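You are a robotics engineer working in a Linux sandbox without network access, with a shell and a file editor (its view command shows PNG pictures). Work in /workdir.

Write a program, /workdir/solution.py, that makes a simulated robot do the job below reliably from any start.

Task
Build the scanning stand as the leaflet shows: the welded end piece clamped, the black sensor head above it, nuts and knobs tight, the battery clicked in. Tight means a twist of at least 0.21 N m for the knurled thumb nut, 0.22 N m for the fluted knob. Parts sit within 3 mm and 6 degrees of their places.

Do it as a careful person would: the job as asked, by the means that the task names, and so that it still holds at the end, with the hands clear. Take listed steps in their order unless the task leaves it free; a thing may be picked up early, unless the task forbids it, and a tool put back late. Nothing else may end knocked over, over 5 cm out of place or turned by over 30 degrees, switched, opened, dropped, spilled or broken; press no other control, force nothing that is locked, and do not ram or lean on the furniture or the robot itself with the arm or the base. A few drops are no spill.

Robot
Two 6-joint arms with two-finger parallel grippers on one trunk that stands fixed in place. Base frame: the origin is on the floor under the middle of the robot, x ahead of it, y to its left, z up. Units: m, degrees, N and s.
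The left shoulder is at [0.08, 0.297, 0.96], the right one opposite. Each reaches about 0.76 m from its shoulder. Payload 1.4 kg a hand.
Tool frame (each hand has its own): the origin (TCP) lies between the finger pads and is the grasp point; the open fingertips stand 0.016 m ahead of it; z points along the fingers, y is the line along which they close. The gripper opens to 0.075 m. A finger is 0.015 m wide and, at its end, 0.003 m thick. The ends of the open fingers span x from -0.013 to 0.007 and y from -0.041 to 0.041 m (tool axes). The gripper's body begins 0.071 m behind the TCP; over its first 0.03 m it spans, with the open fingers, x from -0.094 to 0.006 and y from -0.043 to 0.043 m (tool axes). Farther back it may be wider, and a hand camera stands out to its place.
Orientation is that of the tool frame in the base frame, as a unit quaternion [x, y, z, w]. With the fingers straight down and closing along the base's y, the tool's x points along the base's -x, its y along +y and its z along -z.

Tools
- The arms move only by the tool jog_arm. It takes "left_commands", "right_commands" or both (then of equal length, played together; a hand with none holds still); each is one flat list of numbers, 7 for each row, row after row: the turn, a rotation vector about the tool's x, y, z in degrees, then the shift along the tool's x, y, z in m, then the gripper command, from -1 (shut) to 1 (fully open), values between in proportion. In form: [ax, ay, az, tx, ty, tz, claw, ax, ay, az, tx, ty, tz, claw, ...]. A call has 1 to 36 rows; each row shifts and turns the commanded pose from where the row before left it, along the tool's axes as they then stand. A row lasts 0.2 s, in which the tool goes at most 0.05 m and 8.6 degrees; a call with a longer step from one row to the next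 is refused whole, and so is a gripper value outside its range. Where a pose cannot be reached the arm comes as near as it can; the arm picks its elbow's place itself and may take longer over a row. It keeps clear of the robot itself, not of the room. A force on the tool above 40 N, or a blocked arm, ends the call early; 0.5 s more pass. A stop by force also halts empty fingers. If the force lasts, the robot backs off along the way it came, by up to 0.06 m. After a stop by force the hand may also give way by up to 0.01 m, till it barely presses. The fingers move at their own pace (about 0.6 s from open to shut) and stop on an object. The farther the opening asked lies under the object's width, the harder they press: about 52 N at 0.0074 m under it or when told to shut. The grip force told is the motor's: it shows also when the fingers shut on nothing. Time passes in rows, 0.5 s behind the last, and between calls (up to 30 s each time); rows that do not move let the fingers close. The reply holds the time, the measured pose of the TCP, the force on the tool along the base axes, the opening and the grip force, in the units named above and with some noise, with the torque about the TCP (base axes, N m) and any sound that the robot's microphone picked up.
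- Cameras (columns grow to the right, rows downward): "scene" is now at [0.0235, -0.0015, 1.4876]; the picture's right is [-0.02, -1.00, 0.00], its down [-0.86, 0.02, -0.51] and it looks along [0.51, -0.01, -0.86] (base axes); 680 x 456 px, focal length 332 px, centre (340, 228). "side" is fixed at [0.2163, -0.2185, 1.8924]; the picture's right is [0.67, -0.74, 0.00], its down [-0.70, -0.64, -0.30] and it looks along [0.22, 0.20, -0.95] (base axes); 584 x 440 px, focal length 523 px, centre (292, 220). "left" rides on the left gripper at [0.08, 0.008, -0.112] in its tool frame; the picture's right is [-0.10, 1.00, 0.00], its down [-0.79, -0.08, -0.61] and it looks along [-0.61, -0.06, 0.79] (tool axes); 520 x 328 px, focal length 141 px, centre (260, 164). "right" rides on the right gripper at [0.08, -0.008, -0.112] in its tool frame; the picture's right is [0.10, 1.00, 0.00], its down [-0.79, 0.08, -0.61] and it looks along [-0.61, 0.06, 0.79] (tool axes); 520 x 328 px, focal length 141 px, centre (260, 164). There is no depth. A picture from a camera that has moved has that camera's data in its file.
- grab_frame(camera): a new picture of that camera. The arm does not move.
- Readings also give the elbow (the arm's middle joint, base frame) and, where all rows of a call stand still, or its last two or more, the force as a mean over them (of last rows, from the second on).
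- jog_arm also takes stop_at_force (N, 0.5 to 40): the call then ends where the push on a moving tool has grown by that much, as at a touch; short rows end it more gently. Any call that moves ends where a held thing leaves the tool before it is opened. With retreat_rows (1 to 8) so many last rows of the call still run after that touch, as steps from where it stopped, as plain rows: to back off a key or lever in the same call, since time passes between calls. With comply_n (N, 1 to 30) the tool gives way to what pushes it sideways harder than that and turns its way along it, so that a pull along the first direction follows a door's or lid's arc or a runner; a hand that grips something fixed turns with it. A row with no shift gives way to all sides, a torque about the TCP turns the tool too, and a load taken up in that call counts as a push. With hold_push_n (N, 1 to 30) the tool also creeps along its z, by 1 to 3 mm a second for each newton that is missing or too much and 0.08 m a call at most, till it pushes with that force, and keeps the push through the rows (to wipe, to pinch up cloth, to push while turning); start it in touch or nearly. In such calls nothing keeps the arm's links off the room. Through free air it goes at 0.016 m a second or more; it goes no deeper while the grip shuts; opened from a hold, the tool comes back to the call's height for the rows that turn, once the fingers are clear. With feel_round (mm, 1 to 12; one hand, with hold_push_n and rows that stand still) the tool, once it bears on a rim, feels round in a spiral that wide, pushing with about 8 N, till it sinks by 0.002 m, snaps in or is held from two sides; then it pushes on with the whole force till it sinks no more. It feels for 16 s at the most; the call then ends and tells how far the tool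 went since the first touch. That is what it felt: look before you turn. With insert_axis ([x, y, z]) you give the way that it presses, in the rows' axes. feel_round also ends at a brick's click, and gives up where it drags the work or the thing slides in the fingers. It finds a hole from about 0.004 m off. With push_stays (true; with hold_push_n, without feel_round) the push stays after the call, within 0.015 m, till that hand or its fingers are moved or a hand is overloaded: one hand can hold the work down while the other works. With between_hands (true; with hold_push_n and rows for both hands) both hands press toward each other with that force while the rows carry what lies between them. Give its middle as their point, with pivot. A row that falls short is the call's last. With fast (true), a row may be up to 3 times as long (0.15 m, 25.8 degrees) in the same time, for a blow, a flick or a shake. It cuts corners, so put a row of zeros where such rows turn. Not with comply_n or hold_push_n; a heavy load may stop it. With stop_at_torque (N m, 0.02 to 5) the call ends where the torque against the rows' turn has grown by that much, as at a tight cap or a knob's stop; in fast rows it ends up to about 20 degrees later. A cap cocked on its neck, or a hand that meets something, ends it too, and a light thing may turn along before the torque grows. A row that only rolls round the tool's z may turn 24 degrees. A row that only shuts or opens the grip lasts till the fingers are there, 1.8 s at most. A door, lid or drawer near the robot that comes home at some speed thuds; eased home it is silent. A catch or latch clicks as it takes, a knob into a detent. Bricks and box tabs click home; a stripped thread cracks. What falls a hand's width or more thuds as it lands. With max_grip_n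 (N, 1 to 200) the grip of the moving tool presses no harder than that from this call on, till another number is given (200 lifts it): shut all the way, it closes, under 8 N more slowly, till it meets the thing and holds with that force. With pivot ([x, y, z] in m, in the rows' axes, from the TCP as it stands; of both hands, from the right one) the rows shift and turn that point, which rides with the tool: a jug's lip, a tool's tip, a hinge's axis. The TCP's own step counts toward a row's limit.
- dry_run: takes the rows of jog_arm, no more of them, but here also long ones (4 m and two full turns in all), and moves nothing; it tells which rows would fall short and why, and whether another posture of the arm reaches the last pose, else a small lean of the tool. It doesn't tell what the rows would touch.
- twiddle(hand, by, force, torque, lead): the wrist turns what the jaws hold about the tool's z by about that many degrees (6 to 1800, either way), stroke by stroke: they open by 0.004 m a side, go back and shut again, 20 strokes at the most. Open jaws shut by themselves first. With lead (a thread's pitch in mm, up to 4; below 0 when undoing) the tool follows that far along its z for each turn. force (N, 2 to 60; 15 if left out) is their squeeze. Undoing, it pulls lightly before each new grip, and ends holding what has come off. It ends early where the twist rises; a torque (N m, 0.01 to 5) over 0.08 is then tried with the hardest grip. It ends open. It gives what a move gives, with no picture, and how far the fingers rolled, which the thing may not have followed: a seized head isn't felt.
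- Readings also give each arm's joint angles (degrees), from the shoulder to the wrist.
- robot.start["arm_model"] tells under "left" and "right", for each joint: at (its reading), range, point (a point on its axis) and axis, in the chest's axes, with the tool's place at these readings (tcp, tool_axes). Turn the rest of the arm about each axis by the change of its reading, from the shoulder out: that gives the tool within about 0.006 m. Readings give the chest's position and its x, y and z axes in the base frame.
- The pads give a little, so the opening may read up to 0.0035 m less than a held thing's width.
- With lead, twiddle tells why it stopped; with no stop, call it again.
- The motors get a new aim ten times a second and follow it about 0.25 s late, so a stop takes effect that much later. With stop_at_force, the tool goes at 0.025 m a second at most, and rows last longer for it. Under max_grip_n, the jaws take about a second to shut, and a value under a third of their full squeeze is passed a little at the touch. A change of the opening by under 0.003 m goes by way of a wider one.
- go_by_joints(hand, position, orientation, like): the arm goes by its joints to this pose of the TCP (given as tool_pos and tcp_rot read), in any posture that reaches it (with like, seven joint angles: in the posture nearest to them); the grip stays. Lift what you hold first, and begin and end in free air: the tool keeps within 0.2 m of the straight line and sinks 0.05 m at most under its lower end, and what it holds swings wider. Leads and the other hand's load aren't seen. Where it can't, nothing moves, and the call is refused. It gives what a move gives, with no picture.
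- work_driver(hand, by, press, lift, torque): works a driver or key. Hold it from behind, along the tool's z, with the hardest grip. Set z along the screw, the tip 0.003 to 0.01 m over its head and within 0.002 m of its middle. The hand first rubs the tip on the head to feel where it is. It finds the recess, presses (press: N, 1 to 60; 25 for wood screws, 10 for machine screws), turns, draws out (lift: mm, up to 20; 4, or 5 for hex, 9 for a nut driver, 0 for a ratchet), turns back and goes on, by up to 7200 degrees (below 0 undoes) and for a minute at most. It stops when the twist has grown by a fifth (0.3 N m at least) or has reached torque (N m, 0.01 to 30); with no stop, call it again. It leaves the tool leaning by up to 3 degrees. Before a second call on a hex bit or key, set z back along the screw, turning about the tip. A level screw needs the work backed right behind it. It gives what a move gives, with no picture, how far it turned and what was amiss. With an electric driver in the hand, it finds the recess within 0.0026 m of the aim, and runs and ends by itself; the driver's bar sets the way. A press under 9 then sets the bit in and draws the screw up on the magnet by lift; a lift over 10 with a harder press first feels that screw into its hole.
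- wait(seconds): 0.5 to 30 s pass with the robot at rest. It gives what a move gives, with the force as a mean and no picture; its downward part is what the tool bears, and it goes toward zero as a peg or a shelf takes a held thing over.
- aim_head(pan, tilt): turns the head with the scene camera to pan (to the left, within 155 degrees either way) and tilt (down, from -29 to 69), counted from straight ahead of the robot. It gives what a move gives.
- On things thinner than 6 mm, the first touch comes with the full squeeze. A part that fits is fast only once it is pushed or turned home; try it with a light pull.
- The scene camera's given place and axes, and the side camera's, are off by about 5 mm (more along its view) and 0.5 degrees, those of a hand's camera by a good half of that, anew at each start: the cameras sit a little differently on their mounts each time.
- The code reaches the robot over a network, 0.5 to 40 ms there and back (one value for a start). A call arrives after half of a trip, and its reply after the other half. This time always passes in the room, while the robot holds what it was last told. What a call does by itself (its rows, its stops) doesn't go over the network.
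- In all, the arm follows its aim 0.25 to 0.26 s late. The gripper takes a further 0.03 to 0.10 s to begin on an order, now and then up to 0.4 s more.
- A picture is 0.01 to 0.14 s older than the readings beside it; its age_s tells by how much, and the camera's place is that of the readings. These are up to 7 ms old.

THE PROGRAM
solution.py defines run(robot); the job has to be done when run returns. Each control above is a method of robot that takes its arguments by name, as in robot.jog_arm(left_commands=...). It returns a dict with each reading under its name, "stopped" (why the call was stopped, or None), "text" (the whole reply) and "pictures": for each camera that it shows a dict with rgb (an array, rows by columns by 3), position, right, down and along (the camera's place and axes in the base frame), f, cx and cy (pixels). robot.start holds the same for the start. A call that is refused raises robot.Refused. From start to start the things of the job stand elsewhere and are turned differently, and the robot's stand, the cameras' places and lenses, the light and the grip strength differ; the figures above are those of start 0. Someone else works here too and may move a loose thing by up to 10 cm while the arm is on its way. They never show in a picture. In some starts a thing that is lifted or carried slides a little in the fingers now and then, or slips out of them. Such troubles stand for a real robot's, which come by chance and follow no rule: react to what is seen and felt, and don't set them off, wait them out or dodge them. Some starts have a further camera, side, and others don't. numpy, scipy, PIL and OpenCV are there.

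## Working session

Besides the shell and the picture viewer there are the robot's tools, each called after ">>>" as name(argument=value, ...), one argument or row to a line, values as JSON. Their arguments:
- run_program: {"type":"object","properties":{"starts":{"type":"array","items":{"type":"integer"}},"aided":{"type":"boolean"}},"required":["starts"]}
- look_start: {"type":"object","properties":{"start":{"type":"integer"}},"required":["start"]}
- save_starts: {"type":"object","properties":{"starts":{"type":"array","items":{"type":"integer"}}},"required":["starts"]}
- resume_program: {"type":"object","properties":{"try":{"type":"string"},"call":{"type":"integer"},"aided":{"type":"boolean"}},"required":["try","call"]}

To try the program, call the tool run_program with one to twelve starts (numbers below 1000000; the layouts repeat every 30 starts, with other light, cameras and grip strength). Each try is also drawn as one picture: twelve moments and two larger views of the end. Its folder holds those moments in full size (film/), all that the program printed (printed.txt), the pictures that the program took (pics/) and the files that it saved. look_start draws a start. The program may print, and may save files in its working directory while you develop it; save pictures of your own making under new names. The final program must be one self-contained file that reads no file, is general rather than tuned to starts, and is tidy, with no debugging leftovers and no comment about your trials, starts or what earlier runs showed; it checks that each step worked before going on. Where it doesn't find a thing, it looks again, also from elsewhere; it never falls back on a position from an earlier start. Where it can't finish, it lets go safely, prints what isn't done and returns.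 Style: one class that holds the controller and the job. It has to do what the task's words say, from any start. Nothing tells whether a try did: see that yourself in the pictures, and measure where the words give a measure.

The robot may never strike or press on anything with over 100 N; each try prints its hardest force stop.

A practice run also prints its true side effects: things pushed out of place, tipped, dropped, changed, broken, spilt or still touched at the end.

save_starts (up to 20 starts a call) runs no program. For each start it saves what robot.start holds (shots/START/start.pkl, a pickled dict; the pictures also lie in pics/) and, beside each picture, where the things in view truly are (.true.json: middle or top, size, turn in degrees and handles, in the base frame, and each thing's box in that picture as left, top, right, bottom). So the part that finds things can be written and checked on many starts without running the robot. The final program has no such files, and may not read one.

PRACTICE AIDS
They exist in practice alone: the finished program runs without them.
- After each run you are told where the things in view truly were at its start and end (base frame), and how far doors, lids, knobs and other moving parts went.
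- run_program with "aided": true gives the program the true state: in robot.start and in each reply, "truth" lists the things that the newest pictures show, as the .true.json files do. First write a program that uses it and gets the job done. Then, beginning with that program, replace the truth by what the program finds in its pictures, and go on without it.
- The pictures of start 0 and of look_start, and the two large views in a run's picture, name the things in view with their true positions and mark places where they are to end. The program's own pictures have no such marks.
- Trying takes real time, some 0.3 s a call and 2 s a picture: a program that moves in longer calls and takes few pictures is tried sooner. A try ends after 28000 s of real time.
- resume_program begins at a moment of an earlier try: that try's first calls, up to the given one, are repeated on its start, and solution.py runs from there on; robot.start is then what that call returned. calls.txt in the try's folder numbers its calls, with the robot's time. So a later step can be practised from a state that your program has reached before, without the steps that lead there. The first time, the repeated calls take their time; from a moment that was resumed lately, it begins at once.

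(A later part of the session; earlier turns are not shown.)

>>> run_program(
  starts=[131],
  aided=true,
)

```text
start 131: the program ran to its end; ended at 866 s after 460 calls; force stops 0; side effects: none; picture: runs/043_start131/film.png
truly, at the start (base frame, m): rest button middle [0.279, 0.184, 0.754], turned -52.0 degrees; rest button middle [0.532, 0.222, 0.754], turned 129.0 degrees; rest button middle [0.573, 0.134, 0.754], turned -43.0 degrees; locating pin middle [0.721, 0.125, 0.761], turned 139.0 degrees; locating pin middle [0.303, 0.377, 0.761], turned 177.0 degrees; reference target middle [0.718, 0.241, 0.768], turned 66.0 degrees; reference target middle [0.656, 0.327, 0.768], turned 79.0 degrees; welded end piece middle [0.359, -0.344, 0.761], turned 154.0 degrees; strap clamp middle [0.46, 0.285, 0.746], turned 142.0 degrees; strap clamp middle [0.521, 0.285, 0.746], turned -119.0 degrees; square post middle [0.595, 0.3, 0.83], turned -90.0 degrees; square post middle [0.595, 0.236, 0.83], turned -90.0 degrees; sensor bridge middle [0.326, -0.05, 0.762], turned -90.0 degrees; black sensor head middle [0.642, -0.499, 0.78], turned 115.0 degrees; knurled thumb nut middle [0.481, 0.432, 0.748], turned 105.0 degrees; knurled thumb nut middle [0.643, 0.115, 0.748], turned -117.0 degrees
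truly, at the end (base frame, m): rest button middle [0.509, 0.0, 0.762], turned -91.0 degrees; rest button middle [0.509, -0.1, 0.762], turned 98.0 degrees; rest button middle [0.455, -0.05, 0.762], turned -75.0 degrees; locating pin middle [0.455, -0.1, 0.768], turned -121.0 degrees; locating pin middle [0.303, 0.377, 0.761], turned 177.0 degrees; reference target middle [0.718, 0.241, 0.768], turned 66.0 degrees; reference target middle [0.656, 0.327, 0.768], turned 79.0 degrees; welded end piece middle [0.359, -0.344, 0.761], turned 154.0 degrees; strap clamp middle [0.46, 0.285, 0.746], turned 142.0 degrees; strap clamp middle [0.521, 0.285, 0.746], turned -119.0 degrees; square post middle [0.595, 0.3, 0.83], turned -90.0 degrees; square post middle [0.595, 0.236, 0.83], turned -90.0 degrees; sensor bridge middle [0.326, -0.05, 0.762], turned -90.0 degrees; black sensor head middle [0.642, -0.499, 0.78], turned 115.0 degrees; knurled thumb nut middle [0.481, 0.432, 0.748], turned 105.0 degrees; knurled thumb nut middle [0.588, 0.365, 0.748], turned -168.0 degrees
Mishap: the rest button is not between the fingers.
Mishap: the rest button is not between the fingers.
Mishap: the rest button is not between the fingers.
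Mishap: the rest button is not between the fingers.
```

```bash
cd /workdir; cp clean_042.py solution.py; grep -v "^ *b \[" runs/043_start131/out.txt | grep -v "look#\|scene#\|hold " | cut -c1-230 | head -150
```

```text
bench [482.0 -50.0 740.0]
calibrate n7 t9 left
calibrate n30 t66 right
survey n53 t118 reference target
  inspect n68 t149 reference target R
    guesses -> 1.554 [174.3 378.0   2.1  -0.3  -0.4   0.3]
    measured reference target [173.9 378.2   2.1   0.5  -0.2 179.3] 2.6 true-mine [-0.1 -1.2 -2.0] yaw 79.0
    inspect -> reference target
survey n74 t159 fluted knob
  inspect n77 t172 fluted knob R
    RAISED inspect LookupError('the fluted knob is not where it was') 
  inspect n91 t200 fluted knob R
    guesses -> 0.5129 [114.4 291.3  -1.7   0.2  -0.1  -0.5]
    measured fluted knob [ 114.5  291.1   -2.0   -0.2   -0.3 -179.9] 1.5 
    inspect -> fluted knob
CHECKPOINT 99 real 148 cpu 62
fit_part n99 t238 rest button 0
  inspect n99 t238 rest button
    guesses -> 0.5772 [ 112.4 -306.5   -0.3    0.6   -0.1    0.7]
    measured rest button [ 112.3 -306.5   -0.2    0.6   -0.1    2.3] 1.6 true-mine [-21.3 490.6   0.3] yaw -43.0
    inspect -> rest button
  plan n107 t256 rest button target[ 27.0 -50.0   8.0   0.0   0.0   0.0] seat 0
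    plan -> right grip[ -3.9   0.0  33.7   0.0 162.0   0.0] -> [ 27.0 -50.0   8.0   0.0  -0.0 -60.0] seat 0 c0.0 q[ 25.9  55.2 -22.6 -33.8 -17.8 -85.9]
  pick n107 t256 rest button right grip[ -3.9   0.0  33.7   0.0 162.0   0.0] -> [ 27.0 -50.0   8.0   0.0  -0.0 -60.0] seat 0 c0.0 q[ 25.9  55.2 -22.6 -33.8 -17.8 -85.9]
    track -> found 0.49/77 amt [-0.7  1.1 -0.4 -0.1 -0.0 -0.0]
    track -> found 0.56/81 amt [ 0.3  1.0  0.0 -0.0  0.0 -0.0]
    RAISED pick LookupError('the rest button is not between the fingers') 
recover n120 t272 
CHECKPOINT 124 real 167 cpu 66
fit_part n124 t277 rest button 0
  survey n124 t277 rest button
    inspect n127 t282 rest button R
      guesses -> 0.6946 [ 143.2 -309.0    3.0   -0.4    0.2    1.3]
      measured rest button [ 143.3 -308.8    3.1    0.3    0.6 -178.4] 1.7 true-mine [-52.3 492.9  -3.0] yaw -43.0
      inspect -> rest button
  inspect n133 t297 rest button
    guesses -> 0.5461 [ 142.1 -318.6   -0.9    0.6    0.0   -0.7]
    measured rest button [ 142.0 -318.6   -0.9    0.6    0.0   -0.6] 1.5 true-mine [-51.0 502.8   1.0] yaw -43.0
    inspect -> rest button
  plan n139 t319 rest button target[ 27.0 -50.0   8.0   0.0   0.0   0.0] seat 0
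    plan -> right grip[ -5.2   0.0  33.0   0.0 153.0   0.0] -> [ 27.0 -50.0   8.0  -0.0   0.0 -60.0] seat 0 c0.0 q[ 29.3  55.7 -22.5 -33.4 -26.8 -89.4]
  pick n139 t319 rest button right grip[ -5.2   0.0  33.0   0.0 153.0   0.0] -> [ 27.0 -50.0   8.0  -0.0   0.0 -60.0] seat 0 c0.0 q[ 29.3  55.7 -22.5 -33.4 -26.8 -89.4]
    track -> found 0.45/80 amt [-0.1  1.3 -0.5 -0.0 -0.0 -0.0]
    track -> found 0.46/82 amt [-0.5  0.2 -0.5  0.0 -0.1 -0.0]
    RAISED pick LookupError('the rest button is not between the fingers') 
recover n153 t334 
CHECKPOINT 157 real 210 cpu 85
fit_part n157 t339 rest button 0
  survey n157 t339 rest button
    inspect n160 t344 rest button R
      guesses -> 0.8143 [ 188.7 -359.9   -2.7   -0.4   -0.0   -4.5]
      measured rest button [ 188.7 -359.7   -2.8   -0.4    0.0   -9.3] 1.8 true-mine [-97.7 543.6   2.9] yaw -43.0
      inspect -> rest button
  inspect n166 t359 rest button
    guesses -> 1.751 [ 50.7 272.6  -0.3   0.2  -2.1   2.4]
    measured rest button [ 50.5 272.5  -0.7   0.2  -1.4  15.3] 2.8 true-mine [-0.1 -0.4  0.8] yaw 129.0
    inspect -> rest button
  plan n174 t388 rest button target[ 27.0 -50.0   8.0   0.0   0.0   0.0] seat 0
    plan -> left grip[ -7.4   0.0  31.0   0.0 135.0   0.0] -> [ 27.0 -50.0   8.0  -0.0   0.0 -60.0] seat 0 c0.0 q[-36.9  63.5 -26.8 -79.9 -16.6 -16.5]
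  pick n174 t388 rest button left grip[ -7.4   0.0  31.0   0.0 135.0   0.0] -> [ 27.0 -50.0   8.0  -0.0   0.0 -60.0] seat 0 c0.0 q[-36.9  63.5 -26.8 -79.9 -16.6 -16.5]
    track -> found 0.94/90 amt [ 0.9 -0.7  0.3  0.1  0.2 -0.0]
    track -> found 0.91/81 amt [-0.0  0.0  0.5  0.1  0.2 -0.0]
  insert n187 t405 left [ 27.0 -50.0   8.0  -0.0   0.0 -60.0]
    enter n187 t405 left [ 27.0 -50.0   8.0  -0.0   0.0 -60.0]
      hook n187 t405 left [ 27.0 -50.0  22.0  -0.0   0.0 -60.0]
        hook -> True
      sink n201 t418 left [ 27.0 -50.0   8.0  -0.0   0.0 -60.0]
  release n206 t422 left
  confirm n209 t425 left rest button
    sitting rest button True [ 0.2 -0.2 -0.2  1.2  0.1 -0.0] true-mine [0.0 0.0 0.1] yaw 98.0
CHECKPOINT 211 real 268 cpu 104
fit_part n211 t427 rest button 1
  inspect n211 t427 rest button
    guesses -> 1.657 [-203.5  234.3    1.1    0.5   -0.4   -6.5]
    measured rest button [-203.8  234.1    1.2    0.5    0.6  174.4] 2.7 true-mine [ 0.7 -0.2 -1.1] yaw -52.0
    inspect -> rest button
  plan n217 t435 rest button target[27.0 50.0  8.0  0.0  0.0  0.0] seat 1
    plan -> right grip[ -3.9   0.0  33.7   0.0 162.0   0.0] -> [27.0 50.0  8.0 -0.0 -0.0 30.0] seat 1 c0.0 q[ 34.4  60.0 -31.1 -46.9  -1.2  -4.4]
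  pick n217 t435 rest button right grip[ -3.9   0.0  33.7   0.0 162.0   0.0] -> [27.0 50.0  8.0 -0.0 -0.0 30.0] seat 1 c0.0 q[ 34.4  60.0 -31.1 -46.9  -1.2  -4.4]
    track -> found 0.67/78 amt [-0.1 -0.1 -0.6  0.1 -0.0  0.0]
    track -> found 0.79/82 amt [ 0.5  1.1 -0.2  0.0  0.0  0.0]
  insert n232 t463 right [27.0 50.0  8.0 -0.0 -0.0 30.0]
    enter n232 t463 right [27.0 50.0  8.0 -0.0 -0.0 30.0]
      hook n232 t463 right [27.0 50.0 22.0 -0.0 -0.0 30.0]
        hook -> True
      sink n238 t469 right [27.0 50.0  8.0 -0.0 -0.0 30.0]
  release n242 t473 right
  confirm n245 t476 right rest button
    sitting rest button True [ 0.3  0.2 -1.0  0.6 -0.8  0.0] true-mine [0.0 0.0 0.1] yaw -91.0
CHECKPOINT 247 real 297 cpu 110
fit_part n247 t477 rest button 2
  inspect n247 t477 rest button
    guesses -> 0.9035 [ 187.8 -358.8    2.4   -1.2    0.1    3.2]
    measured rest button [ 188.0 -357.8    1.9   -0.2   -1.9  179.2] 1.9 true-mine [-161.0  308.1    6.2] yaw 98.0
    inspect -> rest button
  plan n253 t488 rest button target[-27.0   0.0   8.0   0.0   0.0   0.0] seat 2
    plan -> right grip[ -6.4   0.0  32.1   0.0 144.0   0.0] -> [-27.0   0.0   8.0  -0.0  -0.0 120.0] seat 2 c0.0 q[ 24.3  53.0 -15.3 -33.7  36.0  96.9]
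  pick n253 t488 rest button right grip[ -6.4   0.0  32.1   0.0 144.0   0.0] -> [-27.0   0.0   8.0  -0.0  -0.0 120.0] seat 2 c0.0 q[ 24.3  53.0 -15.3 -33.7  36.0  96.9]
    track -> found 0.56/85 amt [-1.5 -0.7 -0.7 -0.0 -0.1 -0.0]
    track -> found 0.61/83 amt [-0.1 -0.1  0.2 -0.0 -0.0 -0.0]
    RAISED pick LookupError('the rest button is not between the fingers') 
recover n265 t503 
CHECKPOINT 269 real 313 cpu 112
fit_part n269 t508 rest button 2
  survey n269 t508 rest button
    inspect n272 t513 rest button R
      guesses -> 1.021 [ 204.4 -371.0    8.1  -75.9   36.4  109.7] 0.8119 [ 203.4 -372.6    3.1   62.5  -61.9 -156.0]
      measured rest button [ 204.5 -371.1    8.3  -75.5   36.7  109.2] 2.0 true-mine [-169.5  310.9    8.8] yaw 98.0
      inspect -> rest button
  inspect n278 t531 rest button
    guesses -> 0.9457 [ 186.7 -362.6   -1.4    0.4   -0.3    0.2]
    measured rest button [ 186.9 -362.7   -1.6    0.4   -0.3   -1.5] 1.9 true-mine [-159.9  312.8    9.7] yaw 98.0
    inspect -> rest button
  plan n284 t552 rest button target[-27.0   0.0   8.0   0.0   0.0   0.0] seat 2
    plan -> right grip[ -6.4   0.0  32.1   0.0 144.0   0.0] -> [-27.0   0.0   8.0  -0.0  -0.0 120.0] seat 2 c0.0 q[ 24.2  53.1 -15.3 -33.7  36.0  96.9]
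  pick n284 t552 rest button right grip[ -6.4   0.0  32.1   0.0 144.0   0.0] -> [-27.0   0.0   8.0  -0.0  -0.0 120.0] seat 2 c0.0 q[ 24.2  53.1 -15.3 -33.7  36.0  96.9]
    track -> found 0.56/87 amt [-0.6 -0.9  0.4 -0.0  0.1 -0.0]
    track -> found 0.61/84 amt [-0.1  0.5  0.3  0.0 -0.0  0.0]
    RAISED pick LookupError('the rest button is not between the fingers') 
recover n298 t568 
CHECKPOINT 302 real 353 cpu 128
fit_part n302 t573 rest button 2
  survey n302 t573 rest button
    inspect n305 t578 rest button R
      guesses -> 1.73 [ 91.3 183.8  -0.9  -0.5  -0.7  -2.6] 1.627 [ 91.6 183.7  -0.8  -1.3  -1.2  51.4]
      measured rest button [ 91.2 183.8  -0.9  -0.6  -0.7  -6.9] 2.7 true-mine [-0.0  0.1  1.0] yaw -43.0
      inspect -> rest button
  inspect n311 t591 rest button
    guesses -> 1.692 [ 90.7 184.1  -0.7  -0.0  -0.3  12.9]
    measured rest button [  90.5  184.1   -0.8   -0.4    0.0 -163.5] 2.7 true-mine [ 0.4 -0.1  0.9] yaw -43.0
    inspect -> rest button
  plan n317 t611 rest button target[-27.0   0.0   8.0   0.0   0.0   0.0] seat 2
    plan -> left grip[ -9.0   0.0  33.7   0.0 144.0   0.0] -> [-27.0   0.0   8.0   0.0  -0.0 -90.0] seat 2 c0.0 q[-33.9  59.3 -25.2 -56.1 -29.6 -50.5]
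  pick n317 t611 rest button left grip[ -9.0   0.0  33.7   0.0 144.0   0.0] -> [-27.0   0.0   8.0   0.0  -0.0 -90.0] seat 2 c0.0 q[-33.9  59.3 -25.2 -56.1 -29.6 -50.5]
    track -> found 0.81/85 amt [ 0.8 -1.1 -0.1  0.2 -0.1 -0.0]
    track -> found 0.86/88 amt [ 0.1 -0.5 -0.5  0.2 -0.1 -0.0]
  insert n331 t628 left [-27.0   0.0   8.0   0.0  -0.0 -90.0]
    enter n331 t628 left [-27.0   0.0   8.0   0.0  -0.0 -90.0]
      hook n331 t628 left [-27.0   0.0  22.0   0.0  -0.0 -90.0]
        hook -> True
      sink n345 t641 left [-27.0   0.0   8.0   0.0  -0.0 -90.0]
  release n349 t644 left
  confirm n352 t647 left rest button
    sitting rest button True [ 0.2 -0.0 -0.6  1.7 -0.4 -0.0] true-mine [ 0.0 -0.0  0.1] yaw -75.0
CHECKPOINT 354 real 407 cpu 146
fit_part n354 t648 locating pin 0
  inspect n354 t648 locating pin
    guesses -> 1.618 [240.0 174.0   0.1   0.4  -0.3  -2.6]
    measured locating pin [239.8 173.8  -0.0   0.2   0.2 178.9] 2.6 true-mine [-0.9  1.1  0.5] yaw 139.0
    inspect -> locating pin
```

```bash
cd /workdir; grep -v "^ *b \[" runs/043_start131/out.txt | grep -v "look#\|scene#\|hold " | cut -c1-230 | tail -n +151; cat dev/p81_find.py
```

```text
  plan n360 t660 locating pin target[-27.0 -50.0   8.0   0.0   0.0   0.0] seat 0
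  fetch n360 t660 locating pin
    dragging -> left grip[ -10.0   -1.1   45.0   49.0 -115.5  -87.0] -> [193.5 186.3  -0.0   0.2   0.2 178.9] seat 0 c9.2 q[  -9.6   74.4  -14.4 -130.9  -34.2 -100.6]
    dragging -> left grip[ -7.5   5.7  43.0 -85.4 -93.3  73.0] -> [193.5 186.3  -0.0   0.2   0.2 178.9] seat 0 c9.1 q[ -19.2   70.7  -15.5 -118.9   31.0   93.7]
    drag n360 t660 locating pin left grip[ -7.5   5.7  43.0 -85.4 -93.3  73.0] -> [193.5 186.3  -0.0   0.2   0.2 178.9] seat 0 c9.1 q[ -19.2   70.7  -15.5 -118.9   31.0   93.7]
      track -> found 0.92/116 amt [ 1.1  0.5 -0.2  0.0  0.0  0.0]
  inspect n368 t686 locating pin
    guesses -> 1.349 [ 201.3  182.5    7.5 -124.5    6.1  124.1]
    measured locating pin [ 201.3  182.5    7.5 -124.5    6.2  124.1] 2.3 true-mine [0.1 0.4 0.6] yaw 84.0
    inspect -> locating pin
  plan n374 t696 locating pin target[-27.0 -50.0   8.0   0.0   0.0   0.0] seat 0
  fetch n374 t696 locating pin
    lifting -> left grip[   9.2    0.0   33.6   -0.0 -135.0   -0.0] -> [ -7.8 222.1   0.0   0.0   0.0  90.0] seat None c1.3 q[  3.2  61.8  -9.2 -48.9 -45.2  85.1]
    lifting -> left grip[ -12.4   -1.9   19.6 -162.8  -12.9  -64.4] -> [ 67.8 456.7   7.9 -93.4  38.7  80.2] seat None c4.5 q[ 22.9  62.3 -21.9 -51.7 -46.3 -81.5]
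    inspect n374 t696 knurled thumb nut
      guesses -> 1.822 [161.5 165.3   0.0   0.4  -0.6   5.4]
      measured knurled thumb nut [ 161.2  165.1    0.0   -0.9   -0.6 -174.7] 2.8 true-mine [-0.3 -0.1 -0.0] yaw -117.0
      inspect -> knurled thumb nut
    fetch n380 t724 knurled thumb nut [180.9 184.6   7.4]
      lifting -> left grip[   1.4   -0.1   23.0 -126.4   69.3   69.3] -> [-134.6 -146.1    0.0    0.0   -0.0 -165.0] seat None c4.5 q[ -63.4   57.4   -3.2 -106.1   21.7   10.3]
      lifting -> left grip[  6.9  -0.4  25.6 163.7 -27.2 -67.0] -> [102.9 416.5   0.0  -0.0   0.0 135.0] seat None c3.7 q[ 14.7  63.3 -25.9 -57.0 -40.5 -71.4]
      pick n380 t724 knurled thumb nut left grip[  6.9  -0.4  25.6 163.7 -27.2 -67.0] -> [102.9 416.5   0.0  -0.0   0.0 135.0] seat None c3.7 q[ 14.7  63.3 -25.9 -57.0 -40.5 -71.4]
        track -> found 0.86/127 amt [-0.2  0.1 -0.2  0.0  0.2  0.0]
        track -> found 0.80/124 amt [-0.5 -0.0  0.5  0.0 -0.2  0.0]
      release n396 t770 left
  inspect n399 t773 locating pin
    guesses -> 1.538 [ 202.2  181.4    5.6 -124.7    6.5  123.8]
    measured locating pin [ 202.3  181.4    5.6 -124.7    6.4  123.9] 2.5 true-mine [-0.9  1.5  2.6] yaw 84.0
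    inspect -> locating pin
  plan n405 t785 locating pin target[-27.0 -50.0   8.0   0.0   0.0   0.0] seat 0
  fetch n405 t785 locating pin
    lifting -> left grip[-11.9   0.6  31.3 167.2  -4.5  63.4] -> [-13.7 224.3   0.0   0.0  -0.0 -90.0] seat None c3.0 q[  3.1  62.0 -11.6 -44.5 -41.7  81.4]
    lifting -> left grip[-11.2   0.1  29.3 168.6  -0.6  62.7] -> [-53.9 449.4   0.0   0.0  -0.0 -75.0] seat None c2.9 q[ 34.1  63.0 -12.3 -33.9 -38.3  64.5]
    pick n405 t785 locating pin left grip[-11.2   0.1  29.3 168.6  -0.6  62.7] -> [-53.9 449.4   0.0   0.0  -0.0 -75.0] seat None c2.9 q[ 34.1  63.0 -12.3 -33.9 -38.3  64.5]
      track -> found 0.83/90 amt [ 0.8  1.2  1.4 -0.0 -0.0  0.2]
      track -> found 0.89/79 amt [-0.3 -0.2  0.6  0.0  0.0  0.1]
    release n422 t823 left
  inspect n425 t826 locating pin
    guesses -> 1.528 [-52.0 450.0   0.7   0.6  -0.8   0.3]
    measured locating pin [-52.1 450.0   0.7   0.9  -0.2 -78.1] 2.5 true-mine [ 0.3 -0.8 -0.2] yaw -109.0
    inspect -> locating pin
  plan n431 t835 locating pin target[-27.0 -50.0   8.0   0.0   0.0   0.0] seat 0
    plan -> left grip[ -6.4   0.0  32.1   0.0 144.0   0.0] -> [-27.0 -50.0   8.0  -0.0   0.0 -75.0] seat 0 c0.0 q[-39.8  62.2 -29.2 -64.0 -20.4 -29.5]
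  pick n431 t835 locating pin left grip[ -6.4   0.0  32.1   0.0 144.0   0.0] -> [-27.0 -50.0   8.0  -0.0   0.0 -75.0] seat 0 c0.0 q[-39.8  62.2 -29.2 -64.0 -20.4 -29.5]
    track -> found 0.86/115 amt [ 0.2 -0.5  0.1 -0.1 -0.0  0.0]
    track -> found 0.98/111 amt [ 0.0 -0.1  0.2  0.0  0.4  0.0]
  insert n443 t851 left [-27.0 -50.0   8.0  -0.0   0.0 -75.0]
    enter n443 t851 left [-27.0 -50.0   8.0  -0.0   0.0 -75.0]
      hook n443 t851 left [-27.0 -50.0  22.0  -0.0   0.0 -75.0]
        hook -> True
      sink n452 t860 left [-27.0 -50.0   8.0  -0.0   0.0 -75.0]
  release n456 t863 left
  confirm n459 t866 left locating pin
    sitting locating pin True [ 0.1 -0.3 -0.2  0.4  0.1 -0.0] true-mine [ 0.0  0.0 -0.5] yaw -121.0
OVER 866.3
    # --------------------------------------------------- finding parts

    def shots(self, views, without=None):
        """Each view with its colour evidence and with what may hide a part in it."""
        known = self.fixtures[3:] + [(part.kind.shape, part.pose) for part in self.parts
                                     if part is not without]
        shots = []
        for view in views:
            screens = self.fixtures[1:3] + known + view.robot
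            if view.colours is None:
                view.colours = colour_maps(view, screens)
            shots.append((view, evidence(view, known), screens))
        return shots

    def lacking(self, name):
        return len(KINDS[name].seats) - sum(part.name == name for part in self.parts)

    def spot(self, views, centre, reach, wanted, least=LIKELY):
        """Adds the parts of the wanted kinds that show within reach of the centre."""
        def add(name, score, frame):
            self.enlist(Record(name=name, kind=KINDS[name], pose=frame, seat=None, berthed=False),
                        score + 0.5 * len(views))

        for frame in POST_RACK if 'square post' in wanted else ():
            vacant = all(apart(part.pose[:3, 3], frame[:3, 3]) > 0.015 for part in self.parts)
            if vacant and apart(frame[:3, 3], centre) < reach:
                score, frame = settled(self.shots(views), KINDS['square post'], frame)
                if score > 0.2:
                    add('square post', score + 1, frame)
        for names in SEARCH_ORDER:
            names = [name for name in names
                     if name in wanted and (self.lacking(name) or name != 'square post')]
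            shots, found, taken = names and self.shots(views), [], []
            for name in names:
                kind = KINDS[name]
                for blob in blobs(*shots[0][:2], kind, centre, reach)[:len(kind.seats) * 5 - 2]:
                    score, frame = best_pose(shots, kind, *blob)
                    size = cover(views[0], [(kind.shape, frame)], kind.colour).sum() + 1
                    if score > least:
                        found.append((score + 0.3 * np.log(size), score, frame, name))
            for _, score, frame, name in sorted(found, key=lambda one: -one[0]):
                body = [(KINDS[name].shape, frame)]
                mask = cover(views[0], body)
                if (mask & cover(views[0], taken)).sum() < 0.35 * mask.sum():
                    add(name, score, frame)
                    taken += body

    def loose(self, name=None):
        return [part for part in self.parts if part.seat is None and name in (None, part.name)
                and not any(part is arm.part for arm in self.arms)]

    def enlist(self, part, score):
        """Adds a part; if that makes one too many of its kind, the least sure one goes."""
        part.score = score
        self.parts.append(part)
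        if self.lacking(part.name) < 0:
            self.drop_from_list(min(self.loose(part.name), key=lambda one: one.score))

    def drop_from_list(self, part):
        self.parts = [other for other in self.parts if other is not part]

    def lose(self, part, how):
        """Notes that a part has to be looked for anew, and ends the step under way."""
        self.drop_from_list(part)
        self.lost.setdefault(part.name, part)
        raise LookupError(f'the {part.name} {how}')

    def shows(self, views, part):
        """How much the views look like the part where it is thought to be."""
        return settled(self.shots(views, part), part.kind, part.pose)[0]

    def renew(self, views, centre, reach):
        """Finds the loose parts round this point afresh; hidden ones are kept as they were."""
        stale = [part for part in self.loose() if apart(middle_of(part), centre) < reach]
        for part in stale:
            self.drop_from_list(part)
        colours = [part.kind.colour for part in stale]
        self.spot(views, centre, reach + 0.02, [name for name in KINDS if self.lacking(name)
                                                or KINDS[name].colour in colours])
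        for part in stale:
            alone = all(apart(middle_of(part), middle_of(other)) > 0.02 for other in self.loose())
            if alone and self.lacking(part.name) and self.shows(views, part) > -0.35:
                part.score = 0
                self.parts.append(part)

    def measure(self, views, part):
        """Fits a part closely, and lets it lean or stand higher if the views ask for that."""
        shots, kind, middle = self.shots(views, part), part.kind, middle_of(part)
        steps = np.arange(-2, 5) * 0.005 if kind.shape.radius > 0.1 else (0,)
        starts = [*pose(np.outer(steps, unit(views[0].pose[:3, 3] - middle))),
                  about(middle, spin(Z, 180))]
        score, part.pose = max((settled(shots, kind, start @ part.pose, tip=0.3)
                                for start in starts), key=lambda one: one[0])
        free_score, free = settled(shots, kind, part.pose, tip=15, rise=10 * MM)
        free_score, free = settled(shots, kind, free, tip=15, rise=10 * MM)
        if free_score > score and (angle(free[:3, 2], part.pose[:3, 2]) > 4 or len(steps) > 1):
            part.pose = free

    def take_turn(self, arm):
        """Gets the other arm out of this one's way."""
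        for other in self.arms:
            if other is not arm:
                self.park(other)

    def close_views(self, point, size, without=None):
        """Two pictures of a place, from unlike sides, by the nearer hand."""
        arm = min(self.arms, key=lambda one: apart(one.foot[:3, 3], point))
        self.take_turn(arm)
        arm.opening, views = WIDE_OPEN, []
        tools = np.vstack([self.viewpoints(arm, point, near + size, near + size + 0.08,
                                           without=without) for near in (0.13, 0.21, 0.29)])
        if not len(tools):
            raise LookupError('no hand can look there')
        eyes = apply(tools, EYE) - point
        cost = (np.abs(angle(eyes, Z) - 33) / 20 + np.linalg.norm(eyes, axis=1) * 12
                + np.abs(posture(arm, tools) - arm.posture).max(1) / 150)
        for _ in range(2):
            best = np.argmin(cost)
            self.travel(arm, tools[best])
            views.append(self.look(arm))
            cost += 3 * ramp(angle(eyes, eyes[best]), 50, 0)
        return views

    def follow_up(self, hint, view):
        """Takes a close look at what may be a part in this view, and keeps it if it is one."""
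        self.parts.append(hint)
        try:
            self.inspect(hint, view)
        except LookupError:
            self.drop_from_list(hint)

    def survey(self, name):
        """Looks for a missing part with the head, then with the hands where least has been seen."""
        spots = corners_of(np.arange(-0.21, 0.36, 0.02), np.arange(-0.6, 0.61, 0.02), (0.02,))
        spots[:, 2] += ground_height(spots)
        spots = spots[on_table(spots, 0)
                      & ~hidden(self.scene_pose[:3, 3], spots, self.fixtures[3:], 0)]
        doubt, missing = np.ones(len(spots)), self.lacking(name)
        last_seen = [self.lost[name]] if name in self.lost else []
        for part in last_seen:
            doubt[apart(spots, middle_of(part)) < 0.12] = 6
        views, centre, reach, followed = [self.overview()], 0.1 * X, 0.64, []
        if self.before:
            views[0].same = unchanged(views[0], self.before)
        for _ in range(16):
            for view in views:
                known = len(self.parts)
                self.spot([view], centre, reach, [name], least=0.25)
                self.parts, hints = self.parts[:known], self.parts[known:] + last_seen
                for hint in sorted(hints, key=lambda one: not one.berthed):
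                    if self.lacking(name) == missing and all(
                            apart(middle_of(hint), one) > 0.025 for one in followed):
                        followed.append(middle_of(hint))
                        self.follow_up(hint, None if hint.berthed else view)
                if self.lacking(name) < missing:
                    return
                doubt[in_picture(view, project(view, spots)[0]) & (apart(spots, centre) < reach)
                      & ~hidden(view.pose[:3, 3], spots, self.bodies(alone=True) + view.robot,
                                0.004)] *= 0.15
            centre = spots[np.argmax((apart(spots[:, None], spots) < 0.08) @ doubt)]
            doubt[apart(spots, centre) < 0.08] *= 0.3
            views, reach = [], 0.2
            with suppress(LookupError):
                views = self.close_views(centre, 0.06)
        raise LookupError(f'a {name} is nowhere to be seen')

    def guesses(self, views, part, hinted_by):
        """Likenesses and poses of a part near its last place, as found afresh in these views."""
        middle = middle_of(part)
        self.renew(views, middle, 0.06)
        if self.lacking(part.name):
            self.spot(views[::-1], middle, 0.05, [part.name], least=0.5)
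        fresh = min((one for one in self.loose(part.name) if apart(middle_of(one), middle) < 0.04),
                    key=lambda one: apart(middle_of(one), middle), default=None)
        self.drop_from_list(fresh)
        guesses = [settled(self.shots(views), part.kind, fresh.pose)] if fresh else []
        if hinted_by and part.name in self.lost:
            frame = propped_pose(self.shots([hinted_by, *views]), part.kind, middle,
                                 self.bodies(alone=True))[1]
            score, frame = settled(self.shots(views), part.kind, frame)
            guesses += [(score - 0.15, frame)] * int(score > 0.85)
        return guesses

    def inspect(self, part, hinted_by=None):
        """The part as it shows now, from close by, where it was last seen."""
        views = self.close_views(middle_of(part) + 0.01 * Z, part.kind.shape.radius, part)
        score, frame = settled(self.shots(views, part), part.kind, part.pose)
        if not part.berthed or score < 0.45:
            self.drop_from_list(part)
            guesses = self.guesses(views, part, hinted_by) + [(score, frame)] * int(score > 0.55)
            if not guesses:
                self.lose(part, 'is not where it was')
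            score, frame = likeliest(self.shots(views), part.kind, guesses)
            part.berthed = False
            self.enlist(part, score + 1)
        part.pose = frame
        self.measure(views, part)
        if not self.lacking(part.name):
            self.lost.pop(part.name, None)
        return part
```

```bash
cd /workdir; cat dev/p60_spot.py
```

```text
# --------------------------------------------------------- spotting parts

def ramp(values, none, full):
    return np.clip((values - none) / (full - none), 0, 1)


def cover(view, bodies, colour=None):
    """The pixels that these bodies, or their solids of one colour, take up."""
    mask = np.zeros(view.rgb.shape[:2], np.uint8)
    for shape, frame in bodies:
        eye = apply(inverse(frame), view.pose[:3, 3])
        for one in sorted(shape.solids, key=lambda one: -np.linalg.norm(one.middle - eye)):
            pixels, depth = project(view, apply(frame, one.corners))
            if depth.max() > 0.01:
                corners = cv2.convexHull(np.int32(pixels.clip(-1e4, 1e4) * 16))
                cv2.fillConvexPoly(mask, corners, int(colour in (None, one.colour)), shift=4)
    return mask


def grown(mask, pixels):
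    return cv2.dilate(mask, cv2.getStructuringElement(cv2.MORPH_ELLIPSE, (2 * pixels + 1,) * 2))


def colour_maps(view, screens):
    """For each colour of the kit, how much each pixel has it, judged against the table's wood."""
    spots = corners_of(np.arange(-0.21, 0.4, 0.02), np.arange(-0.57, 0.58, 0.02), (0.002,))
    pixels, depth = project(view, spots)
    bare = in_picture(view, pixels) & (depth > 0.03) & ~hidden(view.pose[:3, 3], spots, screens, 0)
    wood = sample(view.rgb, pixels[None, bare])[0] if bare.any() else view.rgb.reshape(-1, 3)
    red, green, blue = np.moveaxis(np.log(view.rgb / np.median(wood + 1, 0) + 0.04), 2, 0)
    blur = [cv2.GaussianBlur(one, (0, 0), 0.7) for one in (green - red, blue - green)]
    light, (greener, bluer) = np.maximum(red, green - 0.15), blur
    black = (ramp(light - 0.5 * (bluer + greener).clip(0, 0.4), -0.55, -0.95)
             * ramp(greener, -0.4, -0.2) * ramp(greener, 0.6, 0.4) * ramp(bluer, -0.45, -0.2))
    gleam = -grown(-grown(black, 4), 4) * ramp(bluer + greener, 0.1, 0.25)
    brass = ramp(bluer, -0.22, -0.5) * ramp(greener, -0.48, -0.36) * ramp(greener, 0.12, 0.04)
    return {
        'black': np.maximum(black, gleam),
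        'brass': np.maximum(brass, -grown(-grown(brass, 3), 3) * ramp(light, 0.1, 0.3)),
        'red': ramp(greener, -0.25, -0.5) * ramp(bluer, -0.45, -0.25),
        'orange': ramp(greener, -0.08, -0.2) * ramp(bluer, -0.04, -0.2),
        'steel': ramp(bluer + greener, 0.04, 0.14) * ramp(light, -1, -0.7),
        'white': ramp(np.maximum(bluer, bluer / 2 + 1.5 * greener), 0.06, 0.18)
        * ramp(light, -0.7, -0.3) * ramp(greener, 0.5, 0.35),
        'olive': np.maximum(ramp(greener - 0.55 * bluer, 0.05, 0.11) * ramp(greener, 0.02, 0.07),
                            ramp(light, -0.6, -1) * ramp(bluer, 0.15, 0))
        * ramp(greener, 0.45, 0.3) * ramp(greener, -0.25, -0.1),
        'blue': ramp(greener, 0.33, 0.55)}


def on_table(points, margin):
    """Which points lie over the table, grown by the margin, short of its far corners."""
    off = (points - TABLE.middle)[..., :2]
    return ((np.abs(off) < TABLE.solids[0].half[:2] + margin).all(-1)
            & (off[..., 0] + np.abs(off[..., 1]) < 0.8))


def unchanged(*views):
    """Which pixels are alike in two pictures from the same place."""
    a, b = (np.log(cv2.GaussianBlur(view.rgb, (0, 0), 0.7) / view.floor + 1) for view in views)
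    return np.abs(a - b).max(2) < 0.08


def evidence(view, bodies):
    """For each colour: 1 where it shows unexplained, -1 where not, near 0 where things confuse."""
    fixed = [(PLATE, ORIGIN), (RACKS, ORIGIN)]
    rows, columns = np.indices(view.rgb.shape[:2])
    beyond, border = (~on_table(ray_to_height(view, np.dstack([columns, rows]), height), margin)
                      for height, margin in ((0.015, 0.01), (0, -0.015)))
    grey = ((grown(cover(view, fixed), 2) > 0) | border) & view.same
    taken = (grown(cover(view, bodies), 2) & view.same | grown(cover(view, view.robot), 2)) > 0
    maps = {}
    for colour, share in view.colours.items():
        marks = [(shape, ORIGIN) for shape in MARKS.get(colour, ())]
        busy = taken | beyond | (grown(cover(view, marks), 2) > 0)
        confusing = busy | grey & (colour in GREYS)
        trust = np.where(share > 0.5, np.where(confusing, 0.1, 1), np.where(busy, 0.3, 1))
        maps[colour] = np.float32((2 * share - 1) * trust)
    return maps


def likeness(view, maps, kind, frame, screens=(), slide=0.0):
    """How much the picture looks like the part at this pose, up to about 2.

    The part may slide level by this share of its size in the picture; its best pose comes second.
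    """
    middle = apply(frame, kind.shape.middle)
    pixels, depth = project(view, apply(frame, kind.shape.points))
    places, tangents = outline(view, kind.shape, frame, screens, 100)
    if depth.min() < 0.02 or len(places) < 6:
        return 0.0, frame
    corner, size = np.floor(pixels.min(0)) - 5, np.int32(np.ptp(pixels, axis=0)) + 12
    crop = Record(pose=view.pose, focal=view.focal, centre=view.centre - corner,
                  rgb=np.empty((*size[::-1], 0)))
    inside = cover(crop, [(kind.shape, frame)], kind.colour)
    whole = grown(cover(crop, [(kind.shape, frame)]), 1)
    steps = np.linspace(-1, 1, 11) * slide * np.sqrt(whole.sum()) if slide else (0,)
    shifts = corners_of(steps, steps, (0,))[:, None, :2]

    def over(mask):
        spots = np.argwhere(mask)[:, ::-1] + corner
        return sample(maps[kind.colour], spots[::len(spots) // 250 + 1] + shifts)

    if not inside.any():
        return 0.0, frame
    frames = shifted(np.repeat(frame[None], len(shifts), 0), ray_to_height(
        view, project(view, middle)[0] + shifts[:, 0], middle[2]) - middle if slide else 0)
    mirrors_table = kind.colour == 'steel' and frame[2, 2] > 0.7
    score = (over(inside).clip(-0.1 if mirrors_table else -1, 1).mean(1)
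             - 1.5 * over(grown(whole, 2) - whole).clip(0, 1).mean(1)
             + 1.5 * edge_support(view, frames, places, tangents, 1 if slide else 0))
    return score.max(), frames[np.argmax(score)]


def ground_height(points):
    """The height of the table, the plate or the peg block under these points."""
    heights = np.zeros(points.shape[:-1])
    for one in (PLATE.solids[0], RACKS.solids[0]):
        heights[(np.abs(points - one.middle) < one.half)[..., :2].all(-1)] = one.corners[:, 2].max()
    return heights


def higher_than(level, bodies):
    """The bodies without those of their solids that end at this level or under it."""
    return [(Record(points=shape.points, solids=[
        one for one in shape.solids if apply(frame, one.corners)[:, 2].max() > level + MM]), frame)
        for shape, frame in bodies]


def blobs(view, maps, kind, centre, reach):
    """The pixels and ground levels, within reach of the centre, where the part's colour gathers."""
    steps, found = np.arange(-reach, reach, 3 * MM), []
    for level in (0, DECK * MM):
        grid = corners_of(centre[0] + steps, centre[1] + steps, (level,))
        grid = grid.reshape(len(steps), len(steps), 3)
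        pixels, depth = project(view, grid + min(kind.shape.middle[2], 0.035) * Z)
        share = sample(maps[kind.colour], pixels) * (in_picture(view, pixels) & (depth > 0.03))
        share = cv2.GaussianBlur(ramp(share, 0.12, 1), (0, 0), 0.45 * kind.shape.radius / (3 * MM),
                                 borderType=cv2.BORDER_CONSTANT)
        peaks = (share >= cv2.dilate(share, np.ones((5, 5)))) & (share > 0.08)
        if level:
            peaks &= ground_height(grid) > 0
        found += [(much, pixel, level) for much, pixel in zip(share[peaks], pixels[peaks])]
    return [one[1:] for one in sorted(found, key=lambda one: -one[0])]


def rest_poses(kind, rests, step):
    """Poses in which the part can lie with its middle over the origin, and how odd each is."""
    for rest in rests:
        folds = len(kind.twins) if abs(rest[2, 2]) > 0.99 else 1
        odd = 0.25 * (rest[2, 2] < 0.9)
        for yaw in np.arange(0, 360 / folds - 1, min(2 * step, 30) if odd else step):
            frame = spin(Z, yaw) @ rest
            yield shifted(frame, -apply(frame, kind.shape.middle) * (1, 1, 0)), odd


def settled(shots, kind, frame, tip=1.0, rise=1.5 * MM):
    """The part's likeness and pose after a fit to these (view, maps, screens) shots."""
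    freedom = np.diag([6 * MM, 6 * MM, rise, tip, tip, 12])
    frame = fit([(view, screens) for view, _, screens in shots], kind.shape, frame, freedom,
                (4, 3, 2, 2) if len(shots) > 1 else (3, 2, 2, 2)).pose
    return np.mean([likeness(view, maps, kind, frame, screens)[0]
                    for view, maps, screens in shots]), frame


def detail(shots, kind, frame):
    """How much edge in all the part explains at this pose; it tells apart poses of like outline."""
    total = 0.0
    for view, _, screens in shots if len(shots) > 1 else ():
        places, tangents = outline(view, kind.shape, frame, screens, 2000)
        if len(places):
            size = 4 * kind.shape.radius * view.focal / project(view, apply(frame, kind.patch))[1]
            total += (edge_support(view, frame, places, tangents) - 0.1) * len(places) / size
    return total / len(shots)


def likeliest(shots, kind, guesses):
    """The best of these (likeness, pose) guesses; in doubt, the part is upright."""
    return max(guesses, key=lambda one: one[0] + detail(shots, kind, one[1]) + 0.12 * one[1][2, 2])


def best_pose(shots, kind, pixel, level):
    """The likeness and pose of a part that rests on this level, with its colour at this pixel."""
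    view, maps, _ = shots[0]
    guesses = []
    for frame, odd in rest_poses(kind, kind.rests, 5 if kind.shape.radius > 0.085 else 15):
        at = apply(frame, kind.patch)
        frame = shifted(frame, ray_to_height(view, pixel, at[2] + level) - at)
        endwise = abs(unit(view.pose[:3, 3] - frame[:3, 3]) @ frame[:3, 2])
        doubt = odd * (2 / len(shots) + 2 * ramp(endwise, 0.7, 0.9) / len(shots) ** 2)
        guesses.append((*likeness(view, maps, kind, frame, slide=0.35), doubt))
    guesses.sort(key=lambda one: one[2] - one[0])
    rise, fits = 10 * MM if kind.shape.radius > 0.1 else 1.5 * MM, []
    for rank, (score, frame, doubt) in enumerate(guesses):
        upended = kind.round and abs(frame[2, 2]) > 0.99 and len(shots) > 1
        if (rank < 4 * len(shots) or upended) and score >= guesses[0][0] - 0.5:
            frame = likeness(view, maps, kind, frame, slide=0.15)[1]
            score, frame = settled(shots, kind, frame, rise=rise)
            sunk = room(apply(frame, kind.shape.marks), 0, [(PLATE, ORIGIN)]) < -0.004
            fits.append((score - 0.15 * (level > 0) - 0.5 * sunk, frame, doubt))
    return (max(score - 0.2 * (doubt > 0) for score, _, doubt in fits),
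            max(fits, key=lambda one: one[0] + detail(shots, kind, one[1]) - one[2])[1])


def rough_likeness(shots, kind, frames, bodies, blur, count):
    """Like likeness, for many poses at once, from so many points; the part must touch a body."""
    chance = np.random.default_rng(0)
    edges = chance.permutation(kind.shape.edges)[:2 * count]
    points = apply(frames, chance.choice(skin_of(kind.shape, kind.shape.radius / 20), count))
    scores = -20 * len(shots) * (np.abs(room(points, 0, bodies)) - blur * 2 * MM).clip(0, None)
    for view, maps, _ in shots:
        shown = facing(edges, apply(inverse(frames), view.pose[:3, 3])[:, None]) + 1e-3
        colour = cv2.GaussianBlur(maps[kind.colour], (0, 0), blur / 3)
        scores += (sample(colour, project(view, points)[0]).mean(1) + (1 + blur)
                   * edge_support(view, frames, edges[:, :3], edges[:, 3:6], blur, shown))
    return scores


def propped_pose(shots, kind, middle, bodies):
    """The likeness and pose of a part that leans anyhow, where the first shot shows this point."""
    shape, chance, view = kind.shape, np.random.default_rng(0), shots[0][0]
    size, count = np.ptp(shape.points, axis=0), 30000
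    spread = np.r_[np.maximum(size / 40, MM), 0.1 / np.linalg.norm(size * (1 - np.eye(3)), axis=1)]
    places = ray_to_height(view, project(view, middle)[0], chance.uniform(0.005, 0.09, (count, 1)))
    frames = pose(chance.normal(places, 0.004 + shape.radius / 5),
                  Rotation.random(count, chance).as_rotvec(degrees=True)) @ pose(-shape.middle)
    frames = frames[np.argsort(-rough_likeness(shots, kind, frames, bodies, 6, 12))[:3000]]
    for blur in (5, 4, 4, 3, 3, 2, 2, 2, 1, 1):
        order = np.argsort(-rough_likeness(shots, kind, frames, bodies, blur, 120))
        best = distinct(frames[order], shape, blur * (MM + shape.radius / 40), 50)
        nudges = chance.normal(0, blur * spread, (24, len(best), 6)) * chance.random((24, 1, 1))
        frames = np.vstack([best, *(best @ about(shape.middle, small_motion(nudges)))])
    flips = about(kind.patch, pose(turn=Rotation.create_group('O').as_rotvec(degrees=True)))
    for _ in range(2):
        score, frame = likeliest(shots, kind, [settled(shots, kind, frame, 12, 6 * MM)
                                               for frame in best[:24]])
        best = frame @ flips
    return score, frame


def distinct(frames, shape, least, count):
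    """The first so many of these poses of a shape that differ by at least this distance."""
    points, kept = apply(frames, shape.marks[::12]), []
    left = np.arange(len(frames))
    while len(left) and len(kept) < count:
        kept.append(left[0])
        left = left[np.abs(points[left] - points[left[0]]).max((1, 2)) > least]
    return frames[kept]


LIKELY = 0.7

# Large parts are looked for first, so that their patches are not taken for small ones.
SEARCH_ORDER = [('sensor bridge', 'welded end piece', 'battery'),
                ('black sensor head', 'strap clamp'),
                ('fluted knob', 'rest button', 'knurled thumb nut', 'locating pin',
                 'reference target'),
                ('square post',)]


def middle_of(part):
    return apply(part.pose, part.kind.shape.middle)


def top_of(part):
    return apply(part.pose, part.kind.shape.points)[:, 2].max()


def squaring(tools, part):
    """The least turns that make the fingers, at these tool poses, close square to a part."""
    across = tools[:, :3, 1]
    shares = across @ part.pose[:3, :3]
    kept = (1, 1, 0) if part.kind.round else np.eye(3)[np.abs(shares).argmax(1)]
    square = (shares * kept) @ part.pose[:3, :3].T
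    return unit(np.cross(across, square)) * angle(across, square)[:, None]


def drawing(arm, part, grip, slides):
    """The tool's poses as it draws a part by these slides.

    A finger on top of the part gets steeper as soon as the arm's reach allows.
    """
    tool = part.pose @ grip.tool
    most = 0 if grip.width else angle(tool[:3, 2], -Z) - 50
    turns = np.outer(np.linspace(0, most, 40), unit(np.cross(Z, tool[:3, 2])))
    tools = pose(slides)[:, None] @ about(apply(part.pose, grip.point), pose(turn=turns)) @ tool
    elbows = posture(arm, tools)[..., 2]
    return tools[np.arange(len(slides)), (elbows[:, 1:] > elbows[0, 0]).sum(1)]


def way_out(part, grip):
    """The way by which the open fingers leave a part: upward, but backward from a skewed grip."""
    return Z if grip.firm else unit((part.pose @ grip.tool)[:3, 2] * (-1, -1, 0))


def offset(part, frame):
    """How far the part's tip is from where it would be at this pose."""
    return apply(part.pose, part.kind.tip) - apply(frame, part.kind.tip)


def apart(a, b):
    """The level distance between points."""
    return np.linalg.norm((a - b)[..., :2], axis=-1)
```

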